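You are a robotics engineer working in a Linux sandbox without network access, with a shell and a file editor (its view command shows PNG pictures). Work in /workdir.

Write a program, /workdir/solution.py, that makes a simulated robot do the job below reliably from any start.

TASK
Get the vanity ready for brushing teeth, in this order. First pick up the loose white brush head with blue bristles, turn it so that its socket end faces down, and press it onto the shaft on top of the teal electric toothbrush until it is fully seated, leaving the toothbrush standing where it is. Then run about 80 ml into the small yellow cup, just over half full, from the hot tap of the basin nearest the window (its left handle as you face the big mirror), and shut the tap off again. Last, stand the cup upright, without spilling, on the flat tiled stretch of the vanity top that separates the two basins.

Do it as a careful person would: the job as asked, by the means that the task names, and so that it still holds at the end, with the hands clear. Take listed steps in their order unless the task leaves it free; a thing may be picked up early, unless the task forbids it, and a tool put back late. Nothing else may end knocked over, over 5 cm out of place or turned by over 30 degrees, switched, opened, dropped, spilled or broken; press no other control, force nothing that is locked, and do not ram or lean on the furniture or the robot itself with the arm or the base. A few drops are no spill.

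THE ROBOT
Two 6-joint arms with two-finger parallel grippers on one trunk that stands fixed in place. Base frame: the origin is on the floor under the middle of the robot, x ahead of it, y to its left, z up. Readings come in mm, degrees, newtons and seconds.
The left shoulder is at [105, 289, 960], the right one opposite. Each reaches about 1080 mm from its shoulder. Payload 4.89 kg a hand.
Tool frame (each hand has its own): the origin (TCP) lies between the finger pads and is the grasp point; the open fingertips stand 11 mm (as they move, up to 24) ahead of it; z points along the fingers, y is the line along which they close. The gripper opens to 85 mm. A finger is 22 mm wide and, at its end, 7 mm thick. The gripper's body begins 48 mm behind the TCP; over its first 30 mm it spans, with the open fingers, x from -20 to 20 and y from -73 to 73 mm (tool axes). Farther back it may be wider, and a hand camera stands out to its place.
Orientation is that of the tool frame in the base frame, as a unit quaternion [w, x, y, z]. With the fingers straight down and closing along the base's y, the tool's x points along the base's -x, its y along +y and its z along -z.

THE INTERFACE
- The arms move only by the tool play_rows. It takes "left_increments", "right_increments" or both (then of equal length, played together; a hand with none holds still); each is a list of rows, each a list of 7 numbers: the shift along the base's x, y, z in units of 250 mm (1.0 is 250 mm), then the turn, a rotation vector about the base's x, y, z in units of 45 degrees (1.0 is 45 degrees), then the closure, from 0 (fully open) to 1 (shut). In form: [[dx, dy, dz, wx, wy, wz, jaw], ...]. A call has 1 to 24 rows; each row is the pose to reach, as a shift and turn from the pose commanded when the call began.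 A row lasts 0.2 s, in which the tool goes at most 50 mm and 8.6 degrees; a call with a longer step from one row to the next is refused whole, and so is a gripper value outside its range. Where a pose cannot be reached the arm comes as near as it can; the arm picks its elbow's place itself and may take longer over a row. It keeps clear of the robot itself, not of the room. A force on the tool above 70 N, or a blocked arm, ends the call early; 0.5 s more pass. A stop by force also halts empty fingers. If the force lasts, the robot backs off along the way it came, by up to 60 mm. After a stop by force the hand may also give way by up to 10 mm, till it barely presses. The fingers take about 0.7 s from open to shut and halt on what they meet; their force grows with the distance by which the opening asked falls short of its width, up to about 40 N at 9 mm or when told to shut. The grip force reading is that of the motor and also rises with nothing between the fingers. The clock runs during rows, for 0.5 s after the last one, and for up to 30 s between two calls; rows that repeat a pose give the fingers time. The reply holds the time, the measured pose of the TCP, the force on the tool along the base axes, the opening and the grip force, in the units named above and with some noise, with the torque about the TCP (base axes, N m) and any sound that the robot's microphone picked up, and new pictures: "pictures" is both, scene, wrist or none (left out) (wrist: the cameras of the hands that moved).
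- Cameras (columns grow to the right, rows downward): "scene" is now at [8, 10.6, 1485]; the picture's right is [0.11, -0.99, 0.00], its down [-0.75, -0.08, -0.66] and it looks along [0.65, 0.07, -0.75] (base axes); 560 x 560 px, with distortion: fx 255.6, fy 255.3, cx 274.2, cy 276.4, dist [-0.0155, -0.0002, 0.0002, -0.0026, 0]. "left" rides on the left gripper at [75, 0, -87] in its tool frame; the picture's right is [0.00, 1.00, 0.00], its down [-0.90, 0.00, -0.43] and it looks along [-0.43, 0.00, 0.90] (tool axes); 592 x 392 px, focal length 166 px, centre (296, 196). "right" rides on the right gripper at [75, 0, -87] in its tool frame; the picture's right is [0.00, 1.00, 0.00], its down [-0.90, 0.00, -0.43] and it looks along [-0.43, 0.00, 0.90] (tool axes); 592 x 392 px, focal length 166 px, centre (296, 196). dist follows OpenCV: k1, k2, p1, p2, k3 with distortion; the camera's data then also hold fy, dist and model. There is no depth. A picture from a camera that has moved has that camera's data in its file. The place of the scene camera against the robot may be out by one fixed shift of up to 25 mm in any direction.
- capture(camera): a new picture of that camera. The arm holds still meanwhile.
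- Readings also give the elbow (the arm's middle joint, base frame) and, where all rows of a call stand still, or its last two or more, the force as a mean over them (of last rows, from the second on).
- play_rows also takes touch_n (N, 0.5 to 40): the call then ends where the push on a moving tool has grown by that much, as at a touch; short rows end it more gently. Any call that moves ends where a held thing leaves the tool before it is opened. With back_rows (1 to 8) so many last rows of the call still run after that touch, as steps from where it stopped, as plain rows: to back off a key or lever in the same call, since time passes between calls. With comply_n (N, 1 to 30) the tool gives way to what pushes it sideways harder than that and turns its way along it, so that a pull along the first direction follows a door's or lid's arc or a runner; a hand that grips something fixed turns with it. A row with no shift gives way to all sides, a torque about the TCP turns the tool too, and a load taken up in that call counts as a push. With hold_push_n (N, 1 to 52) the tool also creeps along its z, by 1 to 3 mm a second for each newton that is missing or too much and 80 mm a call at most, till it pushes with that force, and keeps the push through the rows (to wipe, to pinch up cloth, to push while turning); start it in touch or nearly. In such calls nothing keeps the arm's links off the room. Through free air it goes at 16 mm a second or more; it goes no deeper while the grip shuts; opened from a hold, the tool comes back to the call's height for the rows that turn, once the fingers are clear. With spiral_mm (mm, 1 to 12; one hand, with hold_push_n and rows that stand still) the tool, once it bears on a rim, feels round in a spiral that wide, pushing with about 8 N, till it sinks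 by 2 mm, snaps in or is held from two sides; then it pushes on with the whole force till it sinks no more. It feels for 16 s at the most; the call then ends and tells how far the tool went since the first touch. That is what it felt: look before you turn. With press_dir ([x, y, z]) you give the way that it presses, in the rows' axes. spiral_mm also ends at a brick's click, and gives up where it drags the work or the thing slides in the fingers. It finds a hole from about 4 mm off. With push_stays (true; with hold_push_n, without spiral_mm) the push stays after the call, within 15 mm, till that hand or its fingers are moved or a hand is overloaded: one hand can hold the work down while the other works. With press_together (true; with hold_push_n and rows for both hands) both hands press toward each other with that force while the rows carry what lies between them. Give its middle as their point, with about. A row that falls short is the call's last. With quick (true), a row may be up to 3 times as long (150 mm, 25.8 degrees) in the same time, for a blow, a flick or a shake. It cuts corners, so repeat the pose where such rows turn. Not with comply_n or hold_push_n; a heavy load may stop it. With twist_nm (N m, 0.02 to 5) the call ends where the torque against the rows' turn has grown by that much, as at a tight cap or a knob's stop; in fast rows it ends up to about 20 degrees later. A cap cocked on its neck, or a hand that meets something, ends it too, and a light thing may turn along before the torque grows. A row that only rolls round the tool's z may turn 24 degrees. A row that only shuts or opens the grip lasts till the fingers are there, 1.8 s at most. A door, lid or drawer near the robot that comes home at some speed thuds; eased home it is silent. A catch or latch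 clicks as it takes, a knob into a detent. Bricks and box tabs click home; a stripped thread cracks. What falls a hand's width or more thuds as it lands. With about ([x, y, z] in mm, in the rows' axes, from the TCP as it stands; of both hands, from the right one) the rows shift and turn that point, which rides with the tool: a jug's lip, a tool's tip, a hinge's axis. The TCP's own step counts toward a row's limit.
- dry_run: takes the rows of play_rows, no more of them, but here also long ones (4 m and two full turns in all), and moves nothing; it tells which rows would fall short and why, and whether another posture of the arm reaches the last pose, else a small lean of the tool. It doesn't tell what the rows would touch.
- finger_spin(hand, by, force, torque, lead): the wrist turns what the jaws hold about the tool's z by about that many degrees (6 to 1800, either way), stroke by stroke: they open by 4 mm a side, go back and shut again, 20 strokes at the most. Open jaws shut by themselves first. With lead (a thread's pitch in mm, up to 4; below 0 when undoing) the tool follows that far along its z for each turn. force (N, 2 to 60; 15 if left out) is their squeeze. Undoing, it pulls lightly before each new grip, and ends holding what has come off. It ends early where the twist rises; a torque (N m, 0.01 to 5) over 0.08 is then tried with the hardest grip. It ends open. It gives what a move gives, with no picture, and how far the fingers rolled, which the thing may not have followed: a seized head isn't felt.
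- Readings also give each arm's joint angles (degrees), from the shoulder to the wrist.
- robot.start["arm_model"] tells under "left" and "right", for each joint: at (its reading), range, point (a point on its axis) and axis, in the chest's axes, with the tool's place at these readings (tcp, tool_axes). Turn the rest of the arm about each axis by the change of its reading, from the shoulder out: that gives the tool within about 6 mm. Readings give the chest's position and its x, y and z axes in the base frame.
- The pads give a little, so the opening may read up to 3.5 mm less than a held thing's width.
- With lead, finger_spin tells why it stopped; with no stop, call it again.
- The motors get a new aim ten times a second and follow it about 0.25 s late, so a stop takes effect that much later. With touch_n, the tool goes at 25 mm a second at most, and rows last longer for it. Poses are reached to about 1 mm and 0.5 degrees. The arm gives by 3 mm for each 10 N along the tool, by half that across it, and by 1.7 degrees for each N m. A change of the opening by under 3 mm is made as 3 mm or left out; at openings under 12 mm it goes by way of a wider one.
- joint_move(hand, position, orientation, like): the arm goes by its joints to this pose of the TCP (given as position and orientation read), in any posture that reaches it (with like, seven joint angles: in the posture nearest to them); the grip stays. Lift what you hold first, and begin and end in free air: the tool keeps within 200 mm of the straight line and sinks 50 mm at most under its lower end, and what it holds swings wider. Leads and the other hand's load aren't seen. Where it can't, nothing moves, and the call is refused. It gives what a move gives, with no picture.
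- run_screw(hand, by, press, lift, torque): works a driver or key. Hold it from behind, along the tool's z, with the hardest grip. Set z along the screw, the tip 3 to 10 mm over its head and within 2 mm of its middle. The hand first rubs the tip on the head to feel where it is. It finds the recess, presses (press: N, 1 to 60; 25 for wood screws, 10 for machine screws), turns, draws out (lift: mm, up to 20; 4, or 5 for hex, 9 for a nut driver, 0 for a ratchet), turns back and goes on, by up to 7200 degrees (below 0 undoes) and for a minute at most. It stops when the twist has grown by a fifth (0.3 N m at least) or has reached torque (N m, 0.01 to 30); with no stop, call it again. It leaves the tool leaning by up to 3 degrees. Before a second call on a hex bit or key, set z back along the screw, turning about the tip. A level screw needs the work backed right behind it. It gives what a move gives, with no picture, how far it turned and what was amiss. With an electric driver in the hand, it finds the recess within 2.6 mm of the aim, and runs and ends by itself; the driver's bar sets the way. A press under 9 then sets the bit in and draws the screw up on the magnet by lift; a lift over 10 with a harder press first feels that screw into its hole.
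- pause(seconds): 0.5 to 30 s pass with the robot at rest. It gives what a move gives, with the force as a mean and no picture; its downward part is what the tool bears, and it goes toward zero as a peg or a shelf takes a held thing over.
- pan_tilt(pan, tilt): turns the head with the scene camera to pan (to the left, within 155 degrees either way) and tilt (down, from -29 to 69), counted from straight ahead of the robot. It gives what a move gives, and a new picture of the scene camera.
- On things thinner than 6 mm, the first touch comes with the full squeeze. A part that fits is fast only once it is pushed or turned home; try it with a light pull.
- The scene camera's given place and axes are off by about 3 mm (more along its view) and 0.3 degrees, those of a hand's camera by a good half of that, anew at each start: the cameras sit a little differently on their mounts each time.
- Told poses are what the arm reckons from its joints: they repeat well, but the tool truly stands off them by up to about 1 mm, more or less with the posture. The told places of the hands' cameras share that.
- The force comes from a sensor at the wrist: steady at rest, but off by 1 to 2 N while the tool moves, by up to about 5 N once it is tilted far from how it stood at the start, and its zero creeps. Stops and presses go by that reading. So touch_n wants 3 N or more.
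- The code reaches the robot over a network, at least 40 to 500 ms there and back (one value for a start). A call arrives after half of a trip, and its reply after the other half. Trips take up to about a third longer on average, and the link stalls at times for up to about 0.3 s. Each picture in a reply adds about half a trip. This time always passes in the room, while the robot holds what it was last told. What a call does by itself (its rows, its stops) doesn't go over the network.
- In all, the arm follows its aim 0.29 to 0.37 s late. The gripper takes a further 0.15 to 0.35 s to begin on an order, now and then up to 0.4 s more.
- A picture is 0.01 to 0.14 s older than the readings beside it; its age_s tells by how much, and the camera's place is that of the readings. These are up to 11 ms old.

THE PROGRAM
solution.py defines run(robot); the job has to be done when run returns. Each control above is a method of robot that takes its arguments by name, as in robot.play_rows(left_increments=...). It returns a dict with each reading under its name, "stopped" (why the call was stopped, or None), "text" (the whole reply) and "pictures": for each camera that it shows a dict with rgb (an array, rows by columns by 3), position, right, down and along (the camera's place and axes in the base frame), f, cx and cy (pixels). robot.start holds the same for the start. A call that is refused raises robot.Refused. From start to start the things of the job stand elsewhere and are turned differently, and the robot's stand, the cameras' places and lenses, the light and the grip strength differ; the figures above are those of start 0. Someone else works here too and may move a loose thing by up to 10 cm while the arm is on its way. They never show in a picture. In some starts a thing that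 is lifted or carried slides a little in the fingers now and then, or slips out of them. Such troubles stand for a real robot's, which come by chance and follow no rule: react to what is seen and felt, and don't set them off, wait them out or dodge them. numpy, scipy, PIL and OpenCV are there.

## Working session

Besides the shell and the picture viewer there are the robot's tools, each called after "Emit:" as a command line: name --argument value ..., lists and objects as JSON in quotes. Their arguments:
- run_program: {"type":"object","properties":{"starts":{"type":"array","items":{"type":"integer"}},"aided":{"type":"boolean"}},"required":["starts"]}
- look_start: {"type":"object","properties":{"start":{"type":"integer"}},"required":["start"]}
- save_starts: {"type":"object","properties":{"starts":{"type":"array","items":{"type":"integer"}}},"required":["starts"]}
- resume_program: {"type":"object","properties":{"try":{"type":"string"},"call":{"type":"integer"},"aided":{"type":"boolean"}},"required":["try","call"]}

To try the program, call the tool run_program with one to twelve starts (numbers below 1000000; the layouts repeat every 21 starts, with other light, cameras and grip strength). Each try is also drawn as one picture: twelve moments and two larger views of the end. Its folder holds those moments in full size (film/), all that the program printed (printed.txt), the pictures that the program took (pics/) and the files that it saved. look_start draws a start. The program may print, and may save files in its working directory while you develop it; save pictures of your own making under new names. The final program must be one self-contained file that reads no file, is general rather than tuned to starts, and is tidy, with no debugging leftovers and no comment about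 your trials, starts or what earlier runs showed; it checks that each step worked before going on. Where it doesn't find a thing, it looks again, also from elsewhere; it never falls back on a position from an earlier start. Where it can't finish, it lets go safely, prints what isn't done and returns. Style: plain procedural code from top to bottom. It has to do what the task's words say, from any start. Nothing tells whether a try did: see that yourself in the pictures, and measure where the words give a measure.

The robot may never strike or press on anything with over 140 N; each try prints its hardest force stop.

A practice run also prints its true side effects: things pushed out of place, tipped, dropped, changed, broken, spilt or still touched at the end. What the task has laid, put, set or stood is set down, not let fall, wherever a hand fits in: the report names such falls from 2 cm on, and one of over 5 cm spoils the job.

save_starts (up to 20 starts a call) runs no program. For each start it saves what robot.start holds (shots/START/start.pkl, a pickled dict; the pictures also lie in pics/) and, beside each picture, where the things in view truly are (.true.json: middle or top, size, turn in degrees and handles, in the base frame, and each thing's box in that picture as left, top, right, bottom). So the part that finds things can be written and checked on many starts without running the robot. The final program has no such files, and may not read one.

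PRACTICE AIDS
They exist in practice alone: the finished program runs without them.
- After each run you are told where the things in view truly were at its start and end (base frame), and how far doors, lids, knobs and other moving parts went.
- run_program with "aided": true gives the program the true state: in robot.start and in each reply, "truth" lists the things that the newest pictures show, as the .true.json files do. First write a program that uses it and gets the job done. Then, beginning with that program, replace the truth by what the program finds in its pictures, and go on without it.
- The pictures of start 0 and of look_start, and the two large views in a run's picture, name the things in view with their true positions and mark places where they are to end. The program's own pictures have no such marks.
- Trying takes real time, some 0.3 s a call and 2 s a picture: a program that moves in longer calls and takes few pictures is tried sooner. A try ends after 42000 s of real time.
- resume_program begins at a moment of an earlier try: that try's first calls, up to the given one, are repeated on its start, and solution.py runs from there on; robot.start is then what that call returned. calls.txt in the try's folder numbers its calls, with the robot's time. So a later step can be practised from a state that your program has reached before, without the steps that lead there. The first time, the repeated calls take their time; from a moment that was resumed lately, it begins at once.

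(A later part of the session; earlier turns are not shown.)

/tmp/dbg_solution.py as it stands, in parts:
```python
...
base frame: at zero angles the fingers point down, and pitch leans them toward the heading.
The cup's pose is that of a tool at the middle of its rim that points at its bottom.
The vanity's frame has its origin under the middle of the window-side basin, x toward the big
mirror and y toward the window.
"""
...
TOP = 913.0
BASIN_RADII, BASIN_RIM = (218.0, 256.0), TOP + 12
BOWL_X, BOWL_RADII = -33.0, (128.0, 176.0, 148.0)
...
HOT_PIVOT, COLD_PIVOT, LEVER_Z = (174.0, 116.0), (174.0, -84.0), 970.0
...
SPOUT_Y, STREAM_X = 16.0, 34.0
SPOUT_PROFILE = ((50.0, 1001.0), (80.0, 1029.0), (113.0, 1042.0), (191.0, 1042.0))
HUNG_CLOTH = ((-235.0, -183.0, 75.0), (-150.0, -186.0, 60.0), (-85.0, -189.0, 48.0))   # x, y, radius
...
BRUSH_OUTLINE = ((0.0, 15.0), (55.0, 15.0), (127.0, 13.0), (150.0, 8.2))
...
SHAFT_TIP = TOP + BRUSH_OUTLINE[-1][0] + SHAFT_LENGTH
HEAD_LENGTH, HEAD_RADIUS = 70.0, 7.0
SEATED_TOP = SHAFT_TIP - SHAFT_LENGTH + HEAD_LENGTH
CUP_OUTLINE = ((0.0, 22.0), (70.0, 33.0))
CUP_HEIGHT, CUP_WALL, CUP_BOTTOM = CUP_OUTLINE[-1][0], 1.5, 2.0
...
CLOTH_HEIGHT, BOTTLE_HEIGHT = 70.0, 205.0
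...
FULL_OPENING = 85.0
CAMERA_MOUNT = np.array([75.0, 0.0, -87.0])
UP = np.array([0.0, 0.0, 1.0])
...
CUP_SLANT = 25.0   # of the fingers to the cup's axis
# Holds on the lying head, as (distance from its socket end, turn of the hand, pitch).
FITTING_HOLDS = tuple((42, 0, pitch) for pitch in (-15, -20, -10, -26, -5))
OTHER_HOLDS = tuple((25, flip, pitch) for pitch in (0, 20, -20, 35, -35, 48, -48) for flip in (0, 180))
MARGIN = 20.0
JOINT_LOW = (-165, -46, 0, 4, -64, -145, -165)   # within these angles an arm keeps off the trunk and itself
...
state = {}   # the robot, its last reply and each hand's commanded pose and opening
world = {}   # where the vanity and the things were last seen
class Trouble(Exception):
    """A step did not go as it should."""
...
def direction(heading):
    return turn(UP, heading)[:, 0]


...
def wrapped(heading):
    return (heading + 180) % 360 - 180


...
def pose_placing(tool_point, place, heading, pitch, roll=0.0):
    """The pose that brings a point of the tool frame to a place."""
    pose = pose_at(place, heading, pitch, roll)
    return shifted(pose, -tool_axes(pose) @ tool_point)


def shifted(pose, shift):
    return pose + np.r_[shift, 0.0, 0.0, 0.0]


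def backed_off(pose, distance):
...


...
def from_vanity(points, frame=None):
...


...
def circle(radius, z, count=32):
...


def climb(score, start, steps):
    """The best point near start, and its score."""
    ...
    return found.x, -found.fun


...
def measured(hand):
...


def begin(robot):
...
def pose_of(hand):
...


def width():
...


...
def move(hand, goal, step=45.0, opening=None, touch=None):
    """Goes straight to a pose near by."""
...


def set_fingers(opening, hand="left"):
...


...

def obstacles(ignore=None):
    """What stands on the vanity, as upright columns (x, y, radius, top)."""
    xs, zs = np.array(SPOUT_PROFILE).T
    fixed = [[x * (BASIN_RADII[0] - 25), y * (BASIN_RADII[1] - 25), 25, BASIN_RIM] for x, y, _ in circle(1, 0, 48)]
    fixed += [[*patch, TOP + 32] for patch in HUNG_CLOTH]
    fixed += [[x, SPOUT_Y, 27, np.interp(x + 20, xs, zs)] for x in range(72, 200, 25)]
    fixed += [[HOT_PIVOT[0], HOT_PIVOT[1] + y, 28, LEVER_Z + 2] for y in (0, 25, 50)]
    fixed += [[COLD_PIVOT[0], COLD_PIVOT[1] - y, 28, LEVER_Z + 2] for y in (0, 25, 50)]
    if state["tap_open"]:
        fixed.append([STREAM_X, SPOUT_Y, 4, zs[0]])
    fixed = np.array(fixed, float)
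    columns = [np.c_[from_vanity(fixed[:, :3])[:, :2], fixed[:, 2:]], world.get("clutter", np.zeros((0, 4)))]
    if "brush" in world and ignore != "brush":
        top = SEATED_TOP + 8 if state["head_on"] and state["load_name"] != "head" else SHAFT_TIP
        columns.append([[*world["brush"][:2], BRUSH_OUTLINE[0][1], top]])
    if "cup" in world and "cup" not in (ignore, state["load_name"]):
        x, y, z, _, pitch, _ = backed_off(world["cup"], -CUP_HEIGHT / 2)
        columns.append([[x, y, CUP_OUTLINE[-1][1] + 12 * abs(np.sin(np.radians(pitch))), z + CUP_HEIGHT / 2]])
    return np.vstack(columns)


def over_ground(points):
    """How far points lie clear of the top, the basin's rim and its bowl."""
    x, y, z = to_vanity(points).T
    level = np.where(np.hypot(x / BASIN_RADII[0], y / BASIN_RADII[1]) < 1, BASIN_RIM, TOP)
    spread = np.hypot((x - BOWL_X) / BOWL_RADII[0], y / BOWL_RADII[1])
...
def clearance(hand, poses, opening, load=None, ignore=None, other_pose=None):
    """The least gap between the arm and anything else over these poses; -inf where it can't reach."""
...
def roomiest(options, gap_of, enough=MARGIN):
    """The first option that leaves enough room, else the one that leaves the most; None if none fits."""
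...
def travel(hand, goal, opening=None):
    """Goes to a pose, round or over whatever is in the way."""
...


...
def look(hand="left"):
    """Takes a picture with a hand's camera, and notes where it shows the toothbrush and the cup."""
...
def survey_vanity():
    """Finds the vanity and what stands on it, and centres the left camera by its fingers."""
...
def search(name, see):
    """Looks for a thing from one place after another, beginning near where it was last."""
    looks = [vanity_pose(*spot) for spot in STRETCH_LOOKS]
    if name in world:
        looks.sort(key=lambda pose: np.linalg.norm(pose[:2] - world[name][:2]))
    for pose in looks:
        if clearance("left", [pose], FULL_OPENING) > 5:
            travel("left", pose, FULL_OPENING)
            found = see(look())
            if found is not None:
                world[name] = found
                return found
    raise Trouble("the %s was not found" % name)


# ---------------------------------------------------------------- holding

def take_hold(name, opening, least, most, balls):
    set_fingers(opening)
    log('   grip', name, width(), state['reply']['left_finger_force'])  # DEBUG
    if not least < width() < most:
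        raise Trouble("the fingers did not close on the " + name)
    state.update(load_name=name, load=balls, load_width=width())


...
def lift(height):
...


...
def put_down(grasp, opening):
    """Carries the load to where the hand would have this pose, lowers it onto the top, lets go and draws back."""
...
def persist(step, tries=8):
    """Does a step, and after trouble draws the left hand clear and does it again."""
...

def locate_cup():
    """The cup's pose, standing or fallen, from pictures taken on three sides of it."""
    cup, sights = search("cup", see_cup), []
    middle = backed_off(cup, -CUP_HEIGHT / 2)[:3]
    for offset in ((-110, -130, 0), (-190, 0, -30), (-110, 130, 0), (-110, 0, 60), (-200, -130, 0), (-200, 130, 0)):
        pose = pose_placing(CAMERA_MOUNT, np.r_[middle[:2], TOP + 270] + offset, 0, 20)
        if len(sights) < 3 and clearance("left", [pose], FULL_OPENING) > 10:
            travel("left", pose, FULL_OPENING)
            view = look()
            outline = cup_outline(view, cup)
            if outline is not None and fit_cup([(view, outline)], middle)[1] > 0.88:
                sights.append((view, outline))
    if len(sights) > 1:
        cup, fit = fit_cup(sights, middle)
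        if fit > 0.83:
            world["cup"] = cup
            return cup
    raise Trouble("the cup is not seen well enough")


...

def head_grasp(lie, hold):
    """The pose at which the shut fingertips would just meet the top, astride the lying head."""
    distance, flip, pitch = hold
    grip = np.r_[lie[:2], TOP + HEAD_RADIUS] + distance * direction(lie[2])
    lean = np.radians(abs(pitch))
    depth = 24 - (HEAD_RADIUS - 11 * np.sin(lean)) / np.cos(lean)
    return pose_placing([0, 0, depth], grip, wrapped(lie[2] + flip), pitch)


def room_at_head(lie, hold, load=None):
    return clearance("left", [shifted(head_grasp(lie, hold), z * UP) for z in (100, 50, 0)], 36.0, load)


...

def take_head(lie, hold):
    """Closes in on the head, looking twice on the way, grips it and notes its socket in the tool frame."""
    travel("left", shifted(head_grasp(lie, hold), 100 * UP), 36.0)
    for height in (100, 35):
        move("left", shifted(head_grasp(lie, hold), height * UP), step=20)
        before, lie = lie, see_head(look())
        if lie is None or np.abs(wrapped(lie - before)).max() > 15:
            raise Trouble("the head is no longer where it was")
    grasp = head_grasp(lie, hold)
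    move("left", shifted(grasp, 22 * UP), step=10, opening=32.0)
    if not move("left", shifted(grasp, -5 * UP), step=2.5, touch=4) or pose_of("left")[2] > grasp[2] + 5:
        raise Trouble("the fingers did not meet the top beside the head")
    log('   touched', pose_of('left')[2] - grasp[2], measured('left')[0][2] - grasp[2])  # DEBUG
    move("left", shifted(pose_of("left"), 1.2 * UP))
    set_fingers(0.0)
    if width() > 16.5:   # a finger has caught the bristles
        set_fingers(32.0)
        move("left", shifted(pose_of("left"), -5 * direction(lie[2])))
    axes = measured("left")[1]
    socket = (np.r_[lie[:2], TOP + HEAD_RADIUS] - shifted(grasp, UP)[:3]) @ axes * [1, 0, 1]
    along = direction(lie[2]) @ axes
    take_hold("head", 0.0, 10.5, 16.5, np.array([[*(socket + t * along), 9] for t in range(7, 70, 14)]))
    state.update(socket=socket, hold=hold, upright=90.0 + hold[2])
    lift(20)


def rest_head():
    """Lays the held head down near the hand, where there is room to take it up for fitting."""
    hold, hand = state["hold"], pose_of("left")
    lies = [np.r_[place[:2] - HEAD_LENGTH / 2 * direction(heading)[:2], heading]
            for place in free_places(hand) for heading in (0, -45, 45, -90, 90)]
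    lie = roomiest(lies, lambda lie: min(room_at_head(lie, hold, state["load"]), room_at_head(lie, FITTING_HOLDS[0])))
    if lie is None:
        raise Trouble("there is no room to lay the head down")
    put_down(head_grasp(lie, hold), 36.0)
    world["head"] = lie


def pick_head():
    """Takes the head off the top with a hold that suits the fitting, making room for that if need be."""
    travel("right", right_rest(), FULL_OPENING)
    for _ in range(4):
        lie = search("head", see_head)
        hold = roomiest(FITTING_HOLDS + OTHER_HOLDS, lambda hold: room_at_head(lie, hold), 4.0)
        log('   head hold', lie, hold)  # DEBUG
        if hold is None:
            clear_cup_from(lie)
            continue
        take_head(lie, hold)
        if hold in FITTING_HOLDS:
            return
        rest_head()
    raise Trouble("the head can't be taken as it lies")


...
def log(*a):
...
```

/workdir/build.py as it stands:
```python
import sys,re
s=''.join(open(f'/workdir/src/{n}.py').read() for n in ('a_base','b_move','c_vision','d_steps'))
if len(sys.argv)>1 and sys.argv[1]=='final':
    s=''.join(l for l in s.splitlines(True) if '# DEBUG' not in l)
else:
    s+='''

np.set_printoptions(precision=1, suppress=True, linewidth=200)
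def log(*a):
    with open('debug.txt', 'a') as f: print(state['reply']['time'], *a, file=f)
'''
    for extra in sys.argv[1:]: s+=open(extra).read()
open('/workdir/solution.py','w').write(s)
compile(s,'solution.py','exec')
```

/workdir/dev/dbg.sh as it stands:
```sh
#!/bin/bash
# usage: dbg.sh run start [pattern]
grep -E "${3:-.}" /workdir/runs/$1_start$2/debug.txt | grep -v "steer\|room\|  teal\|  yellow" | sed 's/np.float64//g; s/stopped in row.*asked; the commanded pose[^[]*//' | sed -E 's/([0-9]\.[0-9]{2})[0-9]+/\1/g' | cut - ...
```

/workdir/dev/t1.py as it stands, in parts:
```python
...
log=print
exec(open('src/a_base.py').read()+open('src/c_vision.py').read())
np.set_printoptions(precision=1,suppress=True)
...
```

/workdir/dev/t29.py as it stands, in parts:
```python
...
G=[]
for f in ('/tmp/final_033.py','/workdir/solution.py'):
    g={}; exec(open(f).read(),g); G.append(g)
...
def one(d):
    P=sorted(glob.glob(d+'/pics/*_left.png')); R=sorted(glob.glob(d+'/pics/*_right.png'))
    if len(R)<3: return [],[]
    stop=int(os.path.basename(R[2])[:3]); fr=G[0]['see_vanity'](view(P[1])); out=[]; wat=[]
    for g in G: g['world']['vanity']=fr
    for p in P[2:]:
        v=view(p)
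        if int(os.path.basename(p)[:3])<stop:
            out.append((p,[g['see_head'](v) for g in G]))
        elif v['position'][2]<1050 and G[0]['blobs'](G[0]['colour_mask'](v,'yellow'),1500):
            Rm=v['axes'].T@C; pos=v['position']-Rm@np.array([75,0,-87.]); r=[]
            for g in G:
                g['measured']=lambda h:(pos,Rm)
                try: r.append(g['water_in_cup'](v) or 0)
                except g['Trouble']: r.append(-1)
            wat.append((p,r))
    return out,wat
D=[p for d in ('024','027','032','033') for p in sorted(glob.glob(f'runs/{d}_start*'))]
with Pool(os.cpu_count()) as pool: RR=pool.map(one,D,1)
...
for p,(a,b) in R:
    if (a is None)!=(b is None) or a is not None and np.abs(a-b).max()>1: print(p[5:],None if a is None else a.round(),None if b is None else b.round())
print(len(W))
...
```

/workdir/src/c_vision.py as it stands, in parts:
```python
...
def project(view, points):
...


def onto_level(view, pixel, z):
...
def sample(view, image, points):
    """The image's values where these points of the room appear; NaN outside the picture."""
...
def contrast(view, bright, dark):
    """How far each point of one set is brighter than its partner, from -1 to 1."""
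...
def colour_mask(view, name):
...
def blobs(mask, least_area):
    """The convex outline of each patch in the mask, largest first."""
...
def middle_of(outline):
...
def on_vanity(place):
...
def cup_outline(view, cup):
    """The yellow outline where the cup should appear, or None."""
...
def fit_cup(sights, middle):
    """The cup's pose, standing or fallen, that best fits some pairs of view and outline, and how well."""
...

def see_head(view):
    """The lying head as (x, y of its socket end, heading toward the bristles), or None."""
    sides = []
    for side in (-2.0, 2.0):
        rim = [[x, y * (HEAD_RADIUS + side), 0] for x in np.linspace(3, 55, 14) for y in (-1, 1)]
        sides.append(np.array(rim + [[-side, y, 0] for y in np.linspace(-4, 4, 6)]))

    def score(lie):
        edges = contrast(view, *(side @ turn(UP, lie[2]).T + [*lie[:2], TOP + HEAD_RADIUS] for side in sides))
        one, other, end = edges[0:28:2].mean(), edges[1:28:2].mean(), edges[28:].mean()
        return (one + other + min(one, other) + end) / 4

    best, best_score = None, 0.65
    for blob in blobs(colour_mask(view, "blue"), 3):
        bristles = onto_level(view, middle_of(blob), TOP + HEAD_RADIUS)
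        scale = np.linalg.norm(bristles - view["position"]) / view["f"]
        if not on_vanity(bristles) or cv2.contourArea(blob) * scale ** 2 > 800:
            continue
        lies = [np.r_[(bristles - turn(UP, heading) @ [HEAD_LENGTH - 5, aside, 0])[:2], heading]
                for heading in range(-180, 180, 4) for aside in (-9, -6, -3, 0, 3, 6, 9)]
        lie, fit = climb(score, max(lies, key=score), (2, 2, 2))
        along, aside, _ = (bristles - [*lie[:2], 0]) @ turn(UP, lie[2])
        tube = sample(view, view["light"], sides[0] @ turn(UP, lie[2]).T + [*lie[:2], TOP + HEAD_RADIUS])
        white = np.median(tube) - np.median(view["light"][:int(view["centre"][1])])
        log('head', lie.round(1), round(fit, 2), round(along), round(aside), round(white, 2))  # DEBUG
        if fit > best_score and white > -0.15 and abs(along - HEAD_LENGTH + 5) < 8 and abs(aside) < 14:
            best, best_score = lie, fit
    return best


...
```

View /tmp/a.png

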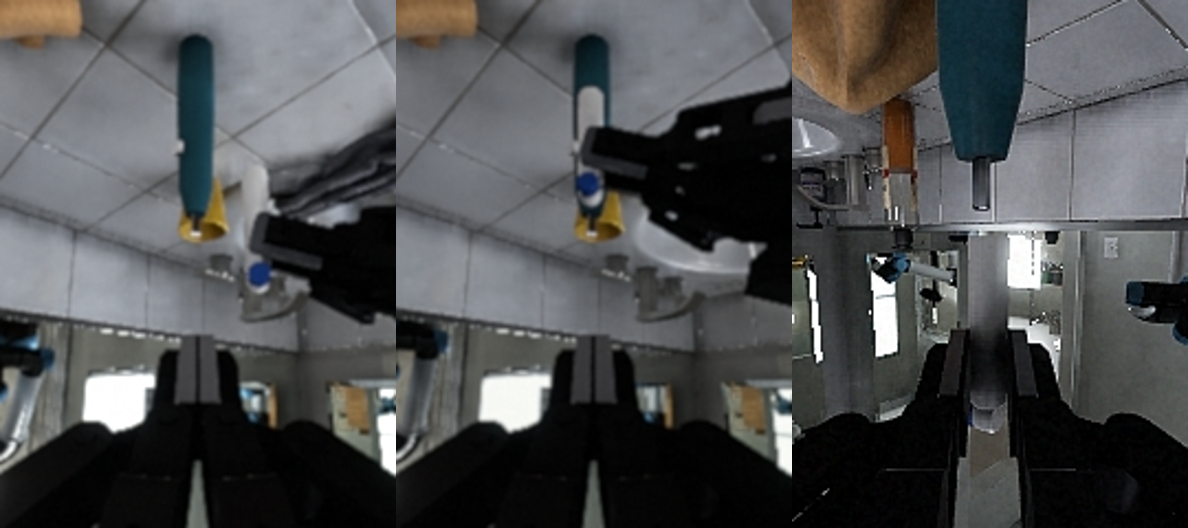

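Emit:
run_program --starts '[217]'

```text
start 217: the program ran to its end; ended at 215 s after 133 calls; force stops 0; side effects: none; picture: runs/035_start217/film.png
truly, at the start (base frame, mm): electric toothbrush middle [599.0, 82.0, 996.0], turned 15.0 degrees; rinse cup middle [736.0, 228.0, 948.0], turned 93.0 degrees; vanity top top [720.0, -60.0, 913.0], turned 0.0 degrees; grey cleaning cloth middle [529.0, 337.0, 926.0], its own corners [[425.0, 253.0, 867.0], [670.0, 289.0, 933.0], [667.0, 368.0, 895.0], [413.0, 414.0, 874.0]], 36% lying open; worn toothbrush head middle [615.0, 187.0, 920.0], turned 90.0 degrees; orange cleaning cloth middle [627.0, -101.0, 945.0], its own corners [[594.0, -234.0, 916.0], [742.0, -111.0, 916.0], [684.0, -11.0, 916.0], [494.0, -50.0, 916.0]], 57% lying open
truly, at the end (base frame, mm): electric toothbrush middle [599.0, 82.0, 996.0], turned 15.0 degrees; rinse cup middle [864.0, 136.0, 948.0], turned 84.0 degrees; vanity top top [720.0, -60.0, 913.0], turned 0.0 degrees; worn toothbrush head middle [598.0, 80.0, 1098.0], turned -23.0 degrees; orange cleaning cloth middle [627.0, -101.0, 945.0], its own corners [[594.0, -234.0, 916.0], [742.0, -111.0, 916.0], [684.0, -11.0, 916.0], [494.0, -50.0, 916.0]], 57% lying open; grey cleaning cloth middle [529.0, 337.0, 926.0], its own corners [[425.0, 253.0, 867.0], [670.0, 289.0, 933.0], [667.0, 368.0, 895.0], [413.0, 414.0, 874.0]], 36% lying open; dish soap bottle lid middle [807.0, -312.0, 1107.0], turned to -0.0 degrees (shut 0.0, open 150.0)
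truly, parts that move: dish soap bottle lid turns from 0 (shut) to 150 (open) degrees: -0 at the start, -0 to -0 on the way, -0 at the end; window side cold tap turns from 0 (shut) to 80 (open) degrees: 0 at the start, 0 to 0 on the way, 0 at the end; window side hot tap turns from 0 (shut) to 80 (open) degrees: 0 at the start, 0 to 9.6 on the way, 0 at the end; window side drain stopper slides from 0 (shut) to 8 (open) mm: 0 at the start, 0 to 0 on the way, 0 at the end; window side top vanity drawer slides from 0 (shut) to 350 (open) mm: 0 at the start, 0 to 0 on the way, 0 at the end; electric toothbrush start button slides from 0 (shut) to 2 (open) mm: -0 at the start, -0 to -0 on the way, -0 at the end; window side drain lift rod slides from 0 (shut) to 24 (open) mm: -0 at the start, -0 to -0 on the way, -0 at the end
The cup holds about 79 ml.
Done.
```

```bash
cd /workdir && sed -n 48,215p runs/034_start217/calls.txt | awk '{printf "%s:%s%s ", $1, int($2), ($4=="capture"?"C":"")}'; ls runs/034_start217; bash dev/dbg.sh 035 217 "fingers|sight|holder|poke|sank|brush edges|head edges"
```

```text
48:90 49:92 50:93 51:99 52:101 53:101C 54:103 55:104 56:104C 57:106 58:106C 59:108 60:111 61:112 62:114 63:116 64:118 65:121 66:121C 67:125 68:125C 69:127 70:127C 71:129 72:131 73:131C 74:132 75:133 76:135 77:136 78:137 79:139 80:140 81:141 82:142 83:143 84:144 85:145 86:146 87:147 88:148 89:149 90:151 91:152 92:153 93:154 94:156 95:157 96:158 97:159 98:160 99:162 100:163 101:164 102:165 103:167 104:168 105:169 106:170 107:171 108:172 109:173 110:174 111:175 112:176 113:177 114:179 115:180 116:181 117:182 118:184 119:185 120:186 121:187 122:189 123:190 124:191 125:192 126:194 127:195 128:196 129:198 130:199 131:200 132:201 133:203 134:204 135:205 136:206 137:207 138:208 139:209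 140:210 141:211 142:212 143:213 144:215 145:216 146:217 147:218 148:220 149:221 150:223 151:224 152:225 153:226 154:228 155:229 156:231 157:232 158:233 159:234 160:236 161:237 162:238 163:240 164:241 165:242 166:243 167:245 168:246 169:247 170:248 171:249 172:250 173:251 174:254 175:255 176:256 177:257 178:258 179:259 180:260 181:261 182:262 183:265 184:266 185:266C 186:269 187:272 188:272C 189:275 190:276C 191:278 192:279C 193:281 194:281C 195:286 196:286C 197:289 198:291 199:292 200:296 201:297 202:301 203:302 204:303 205:307 206:307C 207:310 208:311 209:311C 210:313 211:313C 212:314 213:316 214:319 215:320 calls.txt
film
film.png
pics
printed.txt
solution.py
12.4 fingers [(-1.39), (-1.40), (-1.56)]
40.2    brush edges [1.7 0.7] 0.74 0
42.2    head edges [18 18] [(0.85), (1.78)]
42.2    sight 1.15 ((1.45), (-0.72), (-1.38))
43.5    head edges [18 18] [(-0.48), (0.71)]
43.5    sight 1.15 ((0.14), (-0.19), (0.18))
47.1    brush edges [1.2 0.9] 1.21 0
47.1    holder 1.06 [601.2  81.6 913. ] [41.   0.  33.4] 75.0
55.8    poke [0. 0. 0.] [ 0.1 -0.3 -6.4] -0.3 [2.1, 1.8, -1.7]
60.9    sank 6.13
```

```bash
cd /workdir && python - <<'EOF'
s=open('dev/x_hdrop.py').read()
head=s[:s.index('WATCH = ')]
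open('dev/x_true.py','w').write(head+'''WATCH = "toothbrush"
def run(robot):
    begin(robot)
    survey_vanity()
    persist(fit_head)
''')
EOF
python build.py dev/x_true.py
```

```text
(no output)
```

Emit:
resume_program --try "034_start217" --call 52 --aided true

```text
start 217: the program ran to its end; ended at 172 s after 53 calls; force stops 0; side effects: none; picture: runs/036_start217/film.png
truly, at the start (base frame, mm): electric toothbrush middle [599.0, 82.0, 996.0], turned 15.0 degrees; rinse cup middle [736.0, 228.0, 948.0], turned 93.0 degrees; vanity top top [720.0, -60.0, 913.0], turned 0.0 degrees; grey cleaning cloth middle [529.0, 337.0, 926.0], its own corners [[425.0, 253.0, 867.0], [670.0, 289.0, 933.0], [667.0, 368.0, 895.0], [413.0, 414.0, 874.0]], 36% lying open; worn toothbrush head middle [615.0, 187.0, 920.0], turned 90.0 degrees; orange cleaning cloth middle [627.0, -101.0, 945.0], its own corners [[594.0, -234.0, 916.0], [742.0, -111.0, 916.0], [684.0, -11.0, 916.0], [494.0, -50.0, 916.0]], 57% lying open
truly, at the end (base frame, mm): electric toothbrush middle [600.0, 82.0, 996.0], turned 15.0 degrees; rinse cup middle [736.0, 228.0, 948.0], turned 93.0 degrees; worn toothbrush head middle [598.0, 80.0, 1098.0], turned -36.0 degrees; grey cleaning cloth middle [529.0, 337.0, 926.0], its own corners [[425.0, 253.0, 867.0], [670.0, 289.0, 933.0], [667.0, 368.0, 895.0], [413.0, 414.0, 874.0]], 36% lying open; orange cleaning cloth middle [627.0, -101.0, 945.0], its own corners [[594.0, -234.0, 916.0], [742.0, -111.0, 916.0], [684.0, -11.0, 916.0], [494.0, -50.0, 916.0]], 57% lying open; dish soap bottle lid middle [807.0, -312.0, 1107.0], turned to -0.0 degrees (shut 0.0, open 150.0)
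truly, parts that move: dish soap bottle lid turns from 0 (shut) to 150 (open) degrees: -0 at the start, -0 to -0 on the way, -0 at the end; window side cold tap turns from 0 (shut) to 80 (open) degrees: 0 at the start, 0 to 0 on the way, 0 at the end; window side hot tap turns from 0 (shut) to 80 (open) degrees: 0 at the start, 0 to 0 on the way, 0 at the end; window side drain stopper slides from 0 (shut) to 8 (open) mm: 0 at the start, 0 to 0 on the way, 0 at the end; window side top vanity drawer slides from 0 (shut) to 350 (open) mm: 0 at the start, 0 to 0 on the way, 0 at the end; electric toothbrush start button slides from 0 (shut) to 2 (open) mm: -0 at the start, -0 to -0 on the way, -0 at the end
```

```bash
cd /workdir && bash dev/dbg.sh 036 217 "fingers|sight|holder|poke|sank|brush edges|head edges|head hold|grip|TRUE.*head" | tail -32; grep steer runs/036_start217/debug.txt | tr '\n' ' ' | cut -c1-600
```

```text
112.1 fingers [(-1.58), (-1.97), None]
115.4    head hold [656.9 162.5 -46.7] (42, 0, -15)
131.2    grip head 14.0 20.1
139.6    brush edges [ 0.5 -0.7] 0.7 0
141.6    head edges [18 18] [(0.12), (0.8)]
141.6    sight -0.07 ((0.43), (0.07), (-1.51))
145.3    brush edges [1.2 1.1] 1.32 0
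145.3    holder 1.13 [601.1  81.9 913. ] [41.6  0.  32.4] 75.0
156.8    poke [0. 0. 0.] [ 0.2  0.1 -5.4] -0.7 [2.6, 1.7, 0.1]
161.9    sank 6.75
146.6    steer [-1.2 -1.1 -0. ] 147.6    steer [-1.  -0.2 -0. ] 148.6    steer [ 0.5  0.  -0. ] 149.6    steer [ 0.5  0.  -0. ] 150.7    steer [-0.5  0.  -0. ] 151.7    steer [-0.5  0.  -0. ] 152.7    steer [ 0.8 -0.1 -0. ] 153.7    steer [-0.4  0.  -0. ] 
```

```bash
cd /workdir && cp -r src /tmp/src_034 && python - <<'EOF'
import re
def sub(f,a,b):
    s=open(f).read(); assert s.count(a)==1,(f,a,s.count(a)); open(f,'w').write(s.replace(a,b))
def subf(f,name,new):
    s=open(f).read(); m=re.search(r'def %s\(.*?\n\n\n'%name,s,re.S); open(f,'w').write(s[:m.start()]+new.lstrip('\n')+'\n\n'+s[m.end():])
V,D,M,B='src/c_vision.py','src/d_steps.py','src/b_move.py','src/a_base.py'
sub(B,'''The cup's pose is that of a tool at the middle of its rim that points at its bottom.
''','''The cup's pose is that of a tool at the middle of its rim that points at its bottom.
The brush head's lie is [x, y, z] of its socket end, and its heading and slope toward the bristles.
''')
sub(B,'''HEAD_LENGTH, HEAD_RADIUS = 70.0, 7.0
''','''HEAD_LENGTH, HEAD_RADIUS, BRISTLES_AT = 70.0, 7.0, 65.0
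HEAD_LEVEL = TOP + HEAD_RADIUS
''')
sub(B,'''# Holds on the lying head, as (distance from its socket end, turn of the hand, pitch).
FITTING_HOLDS = tuple((42, 0, pitch) for pitch in (-15, -20, -10, -26, -5))
OTHER_HOLDS = tuple((25, flip, pitch) for pitch in (0, 20, -20, 35, -35, 48, -48) for flip in (0, 180))
''','''# Holds on the lying head, as (distance from its socket end, turn of the hand, pitch, opening).
FITTING_HOLDS = tuple((42, 0, pitch, 32) for pitch in (-15, -20, -10, -26, -5))
OTHER_HOLDS = tuple((distance, flip, pitch, 24) for pitch in (0, 20, -20, 35, -35, 48, -48)
                    for distance in (25, 10, 40) for flip in (0, 180))
''')
subf(M,'obstacles','''
def obstacles(ignore=None):
    """What stands on the vanity, as upright columns (x, y, radius, top). The cloths and the rim count as "low"."""
    xs, zs = np.array(SPOUT_PROFILE).T
    fixed = [[x, SPOUT_Y, 27, np.interp(x + 20, xs, zs)] for x in range(72, 200, 25)]
    fixed += [[HOT_PIVOT[0], HOT_PIVOT[1] + y, 28, LEVER_Z + 2] for y in (0, 25, 50)]
    fixed += [[COLD_PIVOT[0], COLD_PIVOT[1] - y, 28, LEVER_Z + 2] for y in (0, 25, 50)]
    if state["tap_open"]:
        fixed.append([STREAM_X, SPOUT_Y, 4, zs[0]])
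    clutter = world.get("clutter", np.zeros((0, 4)))
    if ignore == "low":
        clutter = clutter[clutter[:, 3] > TOP + CLOTH_HEIGHT]
    else:
        fixed += [[x * (BASIN_RADII[0] - 25), y * (BASIN_RADII[1] - 25), 25, BASIN_RIM] for x, y, _ in circle(1, 0, 48)]
        fixed += [[*patch, TOP + 32] for patch in HUNG_CLOTH]
    fixed = np.array(fixed, float)
    columns = [np.c_[from_vanity(fixed[:, :3])[:, :2], fixed[:, 2:]], clutter]
    if "brush" in world and ignore != "brush":
        top = SEATED_TOP + 8 if state["head_on"] and state["load_name"] != "head" else SHAFT_TIP
        columns.append([[*world["brush"][:2], BRUSH_OUTLINE[0][1], top]])
    if "cup" in world and "cup" not in (ignore, state["load_name"]):
        x, y, z, _, pitch, _ = backed_off(world["cup"], -CUP_HEIGHT / 2)
        columns.append([[x, y, CUP_OUTLINE[-1][1] + 12 * abs(np.sin(np.radians(pitch))), z + CUP_HEIGHT / 2]])
    return np.vstack(columns)
''')
subf(V,'see_head','''
def head_axis(lie):
    return np.cos(np.radians(lie[4])) * direction(lie[3]) + np.sin(np.radians(lie[4])) * UP


def head_edges(view, lie):
    """Points just inside and just outside the head's outline: 14 on either side, and 6 at its end."""
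    axis = head_axis(lie)
    across = np.cross(axis, lie[:3] - view["position"])
    across /= np.linalg.norm(across)
    tube, end = np.linspace(3, 55, 14)[:, None] * axis, np.linspace(-4, 4, 6)[:, None] * across
    return [lie[:3] + np.vstack([tube - radius * across, tube + radius * across, end + (HEAD_RADIUS - radius) * axis])
            for radius in (HEAD_RADIUS - 2, HEAD_RADIUS + 2)]


def head_score(view, lie):
    one, other, end = map(np.mean, np.split(contrast(view, *head_edges(view, lie)), (14, 28)))
    return (one + other + min(one, other) + end) / 4


def lies_round(bristles, slopes, asides):
    """The lies that the head may have with its bristles at a place."""
    lies = [np.r_[bristles, heading, slope] for heading in range(-180, 180, 4) for slope in slopes]
    return [lie - np.r_[BRISTLES_AT * head_axis(lie) + aside * direction(lie[3] + 90), 0, 0]
            for lie in lies for aside in asides]


def blue_spots(view):
    """The pixels that may show the bristles."""
    return [middle_of(blob) for blob in blobs(colour_mask(view, "blue"), 3) if cv2.contourArea(blob) < 400]


def see_head(view, z=HEAD_LEVEL, slope=0.0):
    """The head's lie if it has this height and slope, or None."""
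    def score(values):
        return head_score(view, np.insert(values, (2, 3), (z, slope)))

    best, best_score = None, 0.65
    for pixel in blue_spots(view):
        bristles = onto_level(view, pixel, z + BRISTLES_AT * np.sin(np.radians(slope)))
        if not on_vanity(bristles):
            continue
        start = max((lie[[0, 1, 3]] for lie in lies_round(bristles, [slope], range(-9, 10, 3))), key=score)
        values, fit = climb(score, start, (2, 2, 2))
        lie = np.insert(values, (2, 3), (z, slope))
        along, aside = (bristles - lie[:3]) @ np.c_[head_axis(lie), direction(lie[3] + 90)]
        tube = sample(view, view["light"], head_edges(view, lie)[0])
        white = np.median(tube) - np.median(view["light"][:int(view["centre"][1])])
        log('head', lie.round(1), round(fit, 2), round(along), round(aside), round(white, 2))  # DEBUG
        if fit > best_score and white > -0.15 and abs(along - BRISTLES_AT) < 8 and abs(aside) < 14:
            best, best_score = lie, fit
    return best


def see_bristles(views, least):
    """The place on the vanity at which the most pictures show a blue spot; None if fewer than so many do."""
    spots = [(view, np.array(pixels)) for view in views if (pixels := blue_spots(view))]
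    places = [onto_level(view, pixel, z) for view, pixels in spots for pixel in pixels
              for z in np.arange(BASIN_RIM - BOWL_RADII[2], TOP + CLOTH_HEIGHT + 20, 2)]
    places = np.array([place for place in places if on_vanity(place)])
    if len(places) == 0:
        return None
    misses = [np.linalg.norm(project(view, places)[:, None] - pixels, axis=2).min(1) for view, pixels in spots]
    votes = np.exp(-(np.array(misses) / 5) ** 2).sum(0)
    log('   bristles', places[votes.argmax()], votes.max().round(2), len(views))  # DEBUG
    return places[votes.argmax()] if votes.max() > least - 0.7 else None


def fit_lie(views, bristles):
    """The head's lie, on the flat top or not, that best fits some pictures, and how well."""
    def score(lie):
        return np.mean([head_score(view, lie) for view in views])

    starts = sorted(lies_round(bristles, range(-48, 49, 8), (-9, 0, 9)), key=score)[-5:]
    lie, fit = max((climb(score, start, (3, 3, 4, 3, 5)) for start in starts), key=lambda found: found[1])
    log('   lie', lie, round(fit, 2), (bristles - lie[:3]) @ head_axis(lie))  # DEBUG
    if abs(lie[2] + HEAD_LENGTH / 2 * head_axis(lie)[2] - HEAD_LEVEL) < 6 and abs(lie[4]) < 7:
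        lie[[2, 4]] = HEAD_LEVEL, 0.0
    return lie, fit
''')
sub(D,'''    raise Trouble("the %s was not found" % name)
''','''    raise Trouble("the %s was not found" % name)


def views_round(place):
    """Yields pictures of a place from one side after another."""
    for offset in ((-110, -130, 0), (-190, 0, -30), (-110, 130, 0), (-110, 0, 60), (-200, -130, 0), (-200, 130, 0)):
        pose = pose_placing(CAMERA_MOUNT, np.r_[place[:2], TOP + 270] + offset, 0, 20)
        if clearance("left", [pose], FULL_OPENING) > 10:
            travel("left", pose, FULL_OPENING)
            yield look()
''')
subf(D,'locate_cup','''
def locate_cup():
    """The cup's pose, standing or fallen, from pictures taken on three sides of it."""
    cup, sights = search("cup", see_cup), []
    middle = backed_off(cup, -CUP_HEIGHT / 2)[:3]
    for view in views_round(middle):
        outline = cup_outline(view, cup)
        if outline is not None and fit_cup([(view, outline)], middle)[1] > 0.88:
            sights.append((view, outline))
        if len(sights) == 3:
            break
    if len(sights) > 1:
        cup, fit = fit_cup(sights, middle)
        if fit > 0.83:
            world["cup"] = cup
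            return cup
    raise Trouble("the cup is not seen well enough")
''')
subf(D,'head_grasp','''
def locate_head():
    """The head's lie, wherever it has come to rest, from pictures taken on several sides of it."""
    views = []

    def see(view):
        views.append(view)
        return see_bristles(views, 3)

    near = list(itertools.islice(views_round(search("head", see) + 60 * direction(0)), 4))
    bristles = see_bristles(near, 2)
    if bristles is not None:
        lie, fit = fit_lie(near, bristles)
        if fit > 0.5:
            return lie
    raise Trouble("the head is not seen well enough")


def find_head():
    """At first the head lies flat on the top; once it has been moved, it may lie anyhow."""
    if "head" in world:
        with contextlib.suppress(Trouble):
            return locate_head()
    return search("head", see_head)


def head_grasp(lie, hold):
    """The pose at which the shut fingertips would just meet the ground, astride the lying head."""
    distance, flip, pitch, _ = hold
    lean = np.radians(abs(pitch))
    depth = 24 - (HEAD_RADIUS - 11 * np.sin(lean)) / np.cos(lean)
    return pose_placing([0, 0, depth], lie[:3] + distance * head_axis(lie), wrapped(lie[3] + flip),
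                        pitch - lie[4] if flip else pitch + lie[4])
''')
subf(D,'room_at_head','''
def room_at_head(lie, hold, load=None, ignore=None):
    poses = [shifted(head_grasp(lie, hold), z * UP) for z in (100, 50, 15 if ignore else 0)]
    return clearance("left", poses, hold[3] + 4, load, ignore)


def choose_hold(lie):
    """A hold on the head with room all round, else one at which the fingers may graze a cloth or the basin."""
    flat = lie[2] == HEAD_LEVEL
    hold = roomiest((FITTING_HOLDS if flat else ()) + OTHER_HOLDS, lambda hold: room_at_head(lie, hold), 4.0)
    if hold is None:
        grazing = [hold for hold in OTHER_HOLDS if room_at_head(lie, hold, ignore="low") > 0]
        hold = max(grazing, key=lambda hold: room_at_head(lie, hold) - abs(hold[2]) / 4, default=None)
    return hold
''')
subf(D,'take_head','''
def take_head(lie, hold):
    """Closes in on the head, looking twice on the way, grips it and notes its socket in the tool frame."""
    opening = hold[3]
    travel("left", shifted(head_grasp(lie, hold), 100 * UP), opening + 4)
    for height in (100, 35):
        move("left", shifted(head_grasp(lie, hold), height * UP), step=20)
        before, lie = lie, see_head(look(), lie[2], lie[4])
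        if lie is None or np.abs(wrapped(lie - before)).max() > 15:
            raise Trouble("the head is no longer where it was")
    grasp = head_grasp(lie, hold)
    move("left", shifted(grasp, 22 * UP), step=10, opening=opening)
    move("left", shifted(grasp, -5 * UP), step=2.5, touch=4)
    log('   touched', pose_of('left')[2] - grasp[2], measured('left')[0][2] - grasp[2])  # DEBUG
    if pose_of("left")[2] > grasp[2] + 6:
        raise Trouble("the fingers did not get down beside the head")
    move("left", shifted(pose_of("left"), 1.2 * UP))
    set_fingers(0.0)
    if width() > 16.5:   # a finger has caught the bristles
        set_fingers(opening)
        move("left", shifted(pose_of("left"), -5 * head_axis(lie)))
    axes = measured("left")[1]
    socket, along = (lie[:3] - shifted(grasp, UP)[:3]) @ axes * [1, 0, 1], head_axis(lie) @ axes
    take_hold("head", 0.0, 10.5, 16.5, np.array([[*(socket + t * along), 9] for t in range(7, 70, 14)]))
    state.update(socket=socket, hold=hold, upright=90.0 + hold[2])
    lift(20)
''')
sub(D,'''    lies = [np.r_[place[:2] - HEAD_LENGTH / 2 * direction(heading)[:2], heading]
''','''    lies = [np.r_[place + HEAD_RADIUS * UP - HEAD_LENGTH / 2 * direction(heading), heading, 0.0]
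''')
sub(D,"    put_down(head_grasp(lie, hold), 36.0)\n","    put_down(head_grasp(lie, hold), hold[3] + 4)\n")
sub(D,'''        lie = search("head", see_head)
        hold = roomiest(FITTING_HOLDS + OTHER_HOLDS, lambda hold: room_at_head(lie, hold), 4.0)
''','''        lie = find_head()
        hold = choose_hold(lie)
''')
EOF
python build.py && cp solution.py /tmp/dbg_solution.py && python build.py final && sed -e "s#/tmp/final_033.py#/workdir/runs/034_start212/solution.py#" -e "s/np.abs(a-b).max()>1/np.abs(a-b[[0,1,3]]).max()>1/" -e "s/elif v\['position'\]\[2\]<1050 and/elif False and/" -e "s/('024','027','032','033')/('024','032','033','034')/" dev/t29.py > dev/t30.py && time python dev/t30.py | head -30
```

```text
231 181 181
032_start135/pics/021_left.png [531. 242.  -1.] [531. 241. 920.  -0.   0.]
034_start215/pics/008_left.png [582. 191.  -1.] [582. 191. 920.  -2.   0.]
0
real	2m36.279s
user	4m50.006s
sys	0m14.093s
```

```bash
cd /workdir && ls . dev runs | head -150 && wc -l src/*.py solution.py
```

```text
.:
build.py
dev
pics
runs
shots
solution.py
src
start0
tab.py

dev:
data.py
dbg.sh
e1.py
e10.py
e11.py
e12.py
e2.py
e3.py
e4.py
e5.py
e6.py
e7.py
e8.py
e9.py
geo.py
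kin.py
lib0.py
m1.py
m2.py
m3.py
m4.py
mock.py
mont.py
t1.py
t10.py
t11.py
t2.py
t20.py
t21.py
t22.py
t23.py
t24.py
t25.py
t26.py
t27.py
t28.py
t29.py
t3.py
t30.py
t4.py
t5.py
t6.py
t7.py
t8.py
t9.py
vol.py
x_drop.py
x_hdrop.py
x_hrest.py
x_survey.py
x_true.py
x_weigh.py

runs:
002_start1
004_start0
005_start0
006_start0
007_start0
008_start0
009_start0
010_start0
011_start0
012_start0
013_start0
013_start21
014_start0
014_start1
014_start11
014_start14
014_start18
014_start2
014_start20
014_start3
014_start4
014_start5
014_start6
014_start8
015_start0
015_start1
016_start10
016_start11
016_start14
016_start2
016_start21
016_start3
016_start4
016_start5
016_start8
016_start9
017_start14
018_start14
019_start10
019_start12
019_start13
019_start15
019_start16
019_start17
019_start21
019_start3
019_start4
019_start5
019_start6
019_start7
020_start3
021_start3
022_start3
023_start3
024_start13
024_start17
024_start3
024_start4
024_start6
024_start7
025_start4
026_start4
027_start100
027_start101
027_start106
027_start107
027_start113
027_start12
027_start14
027_start15
027_start18
027_start19
027_start20
027_start5
028_start15
029_start106
030_start106
031_start106
032_start126
032_start129
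032_start130
032_start131
032_start132
032_start133
   148 src/a_base.py
   271 src/b_move.py
   460 src/c_vision.py
   748 src/d_steps.py
  1590 solution.py
  3217 total
```

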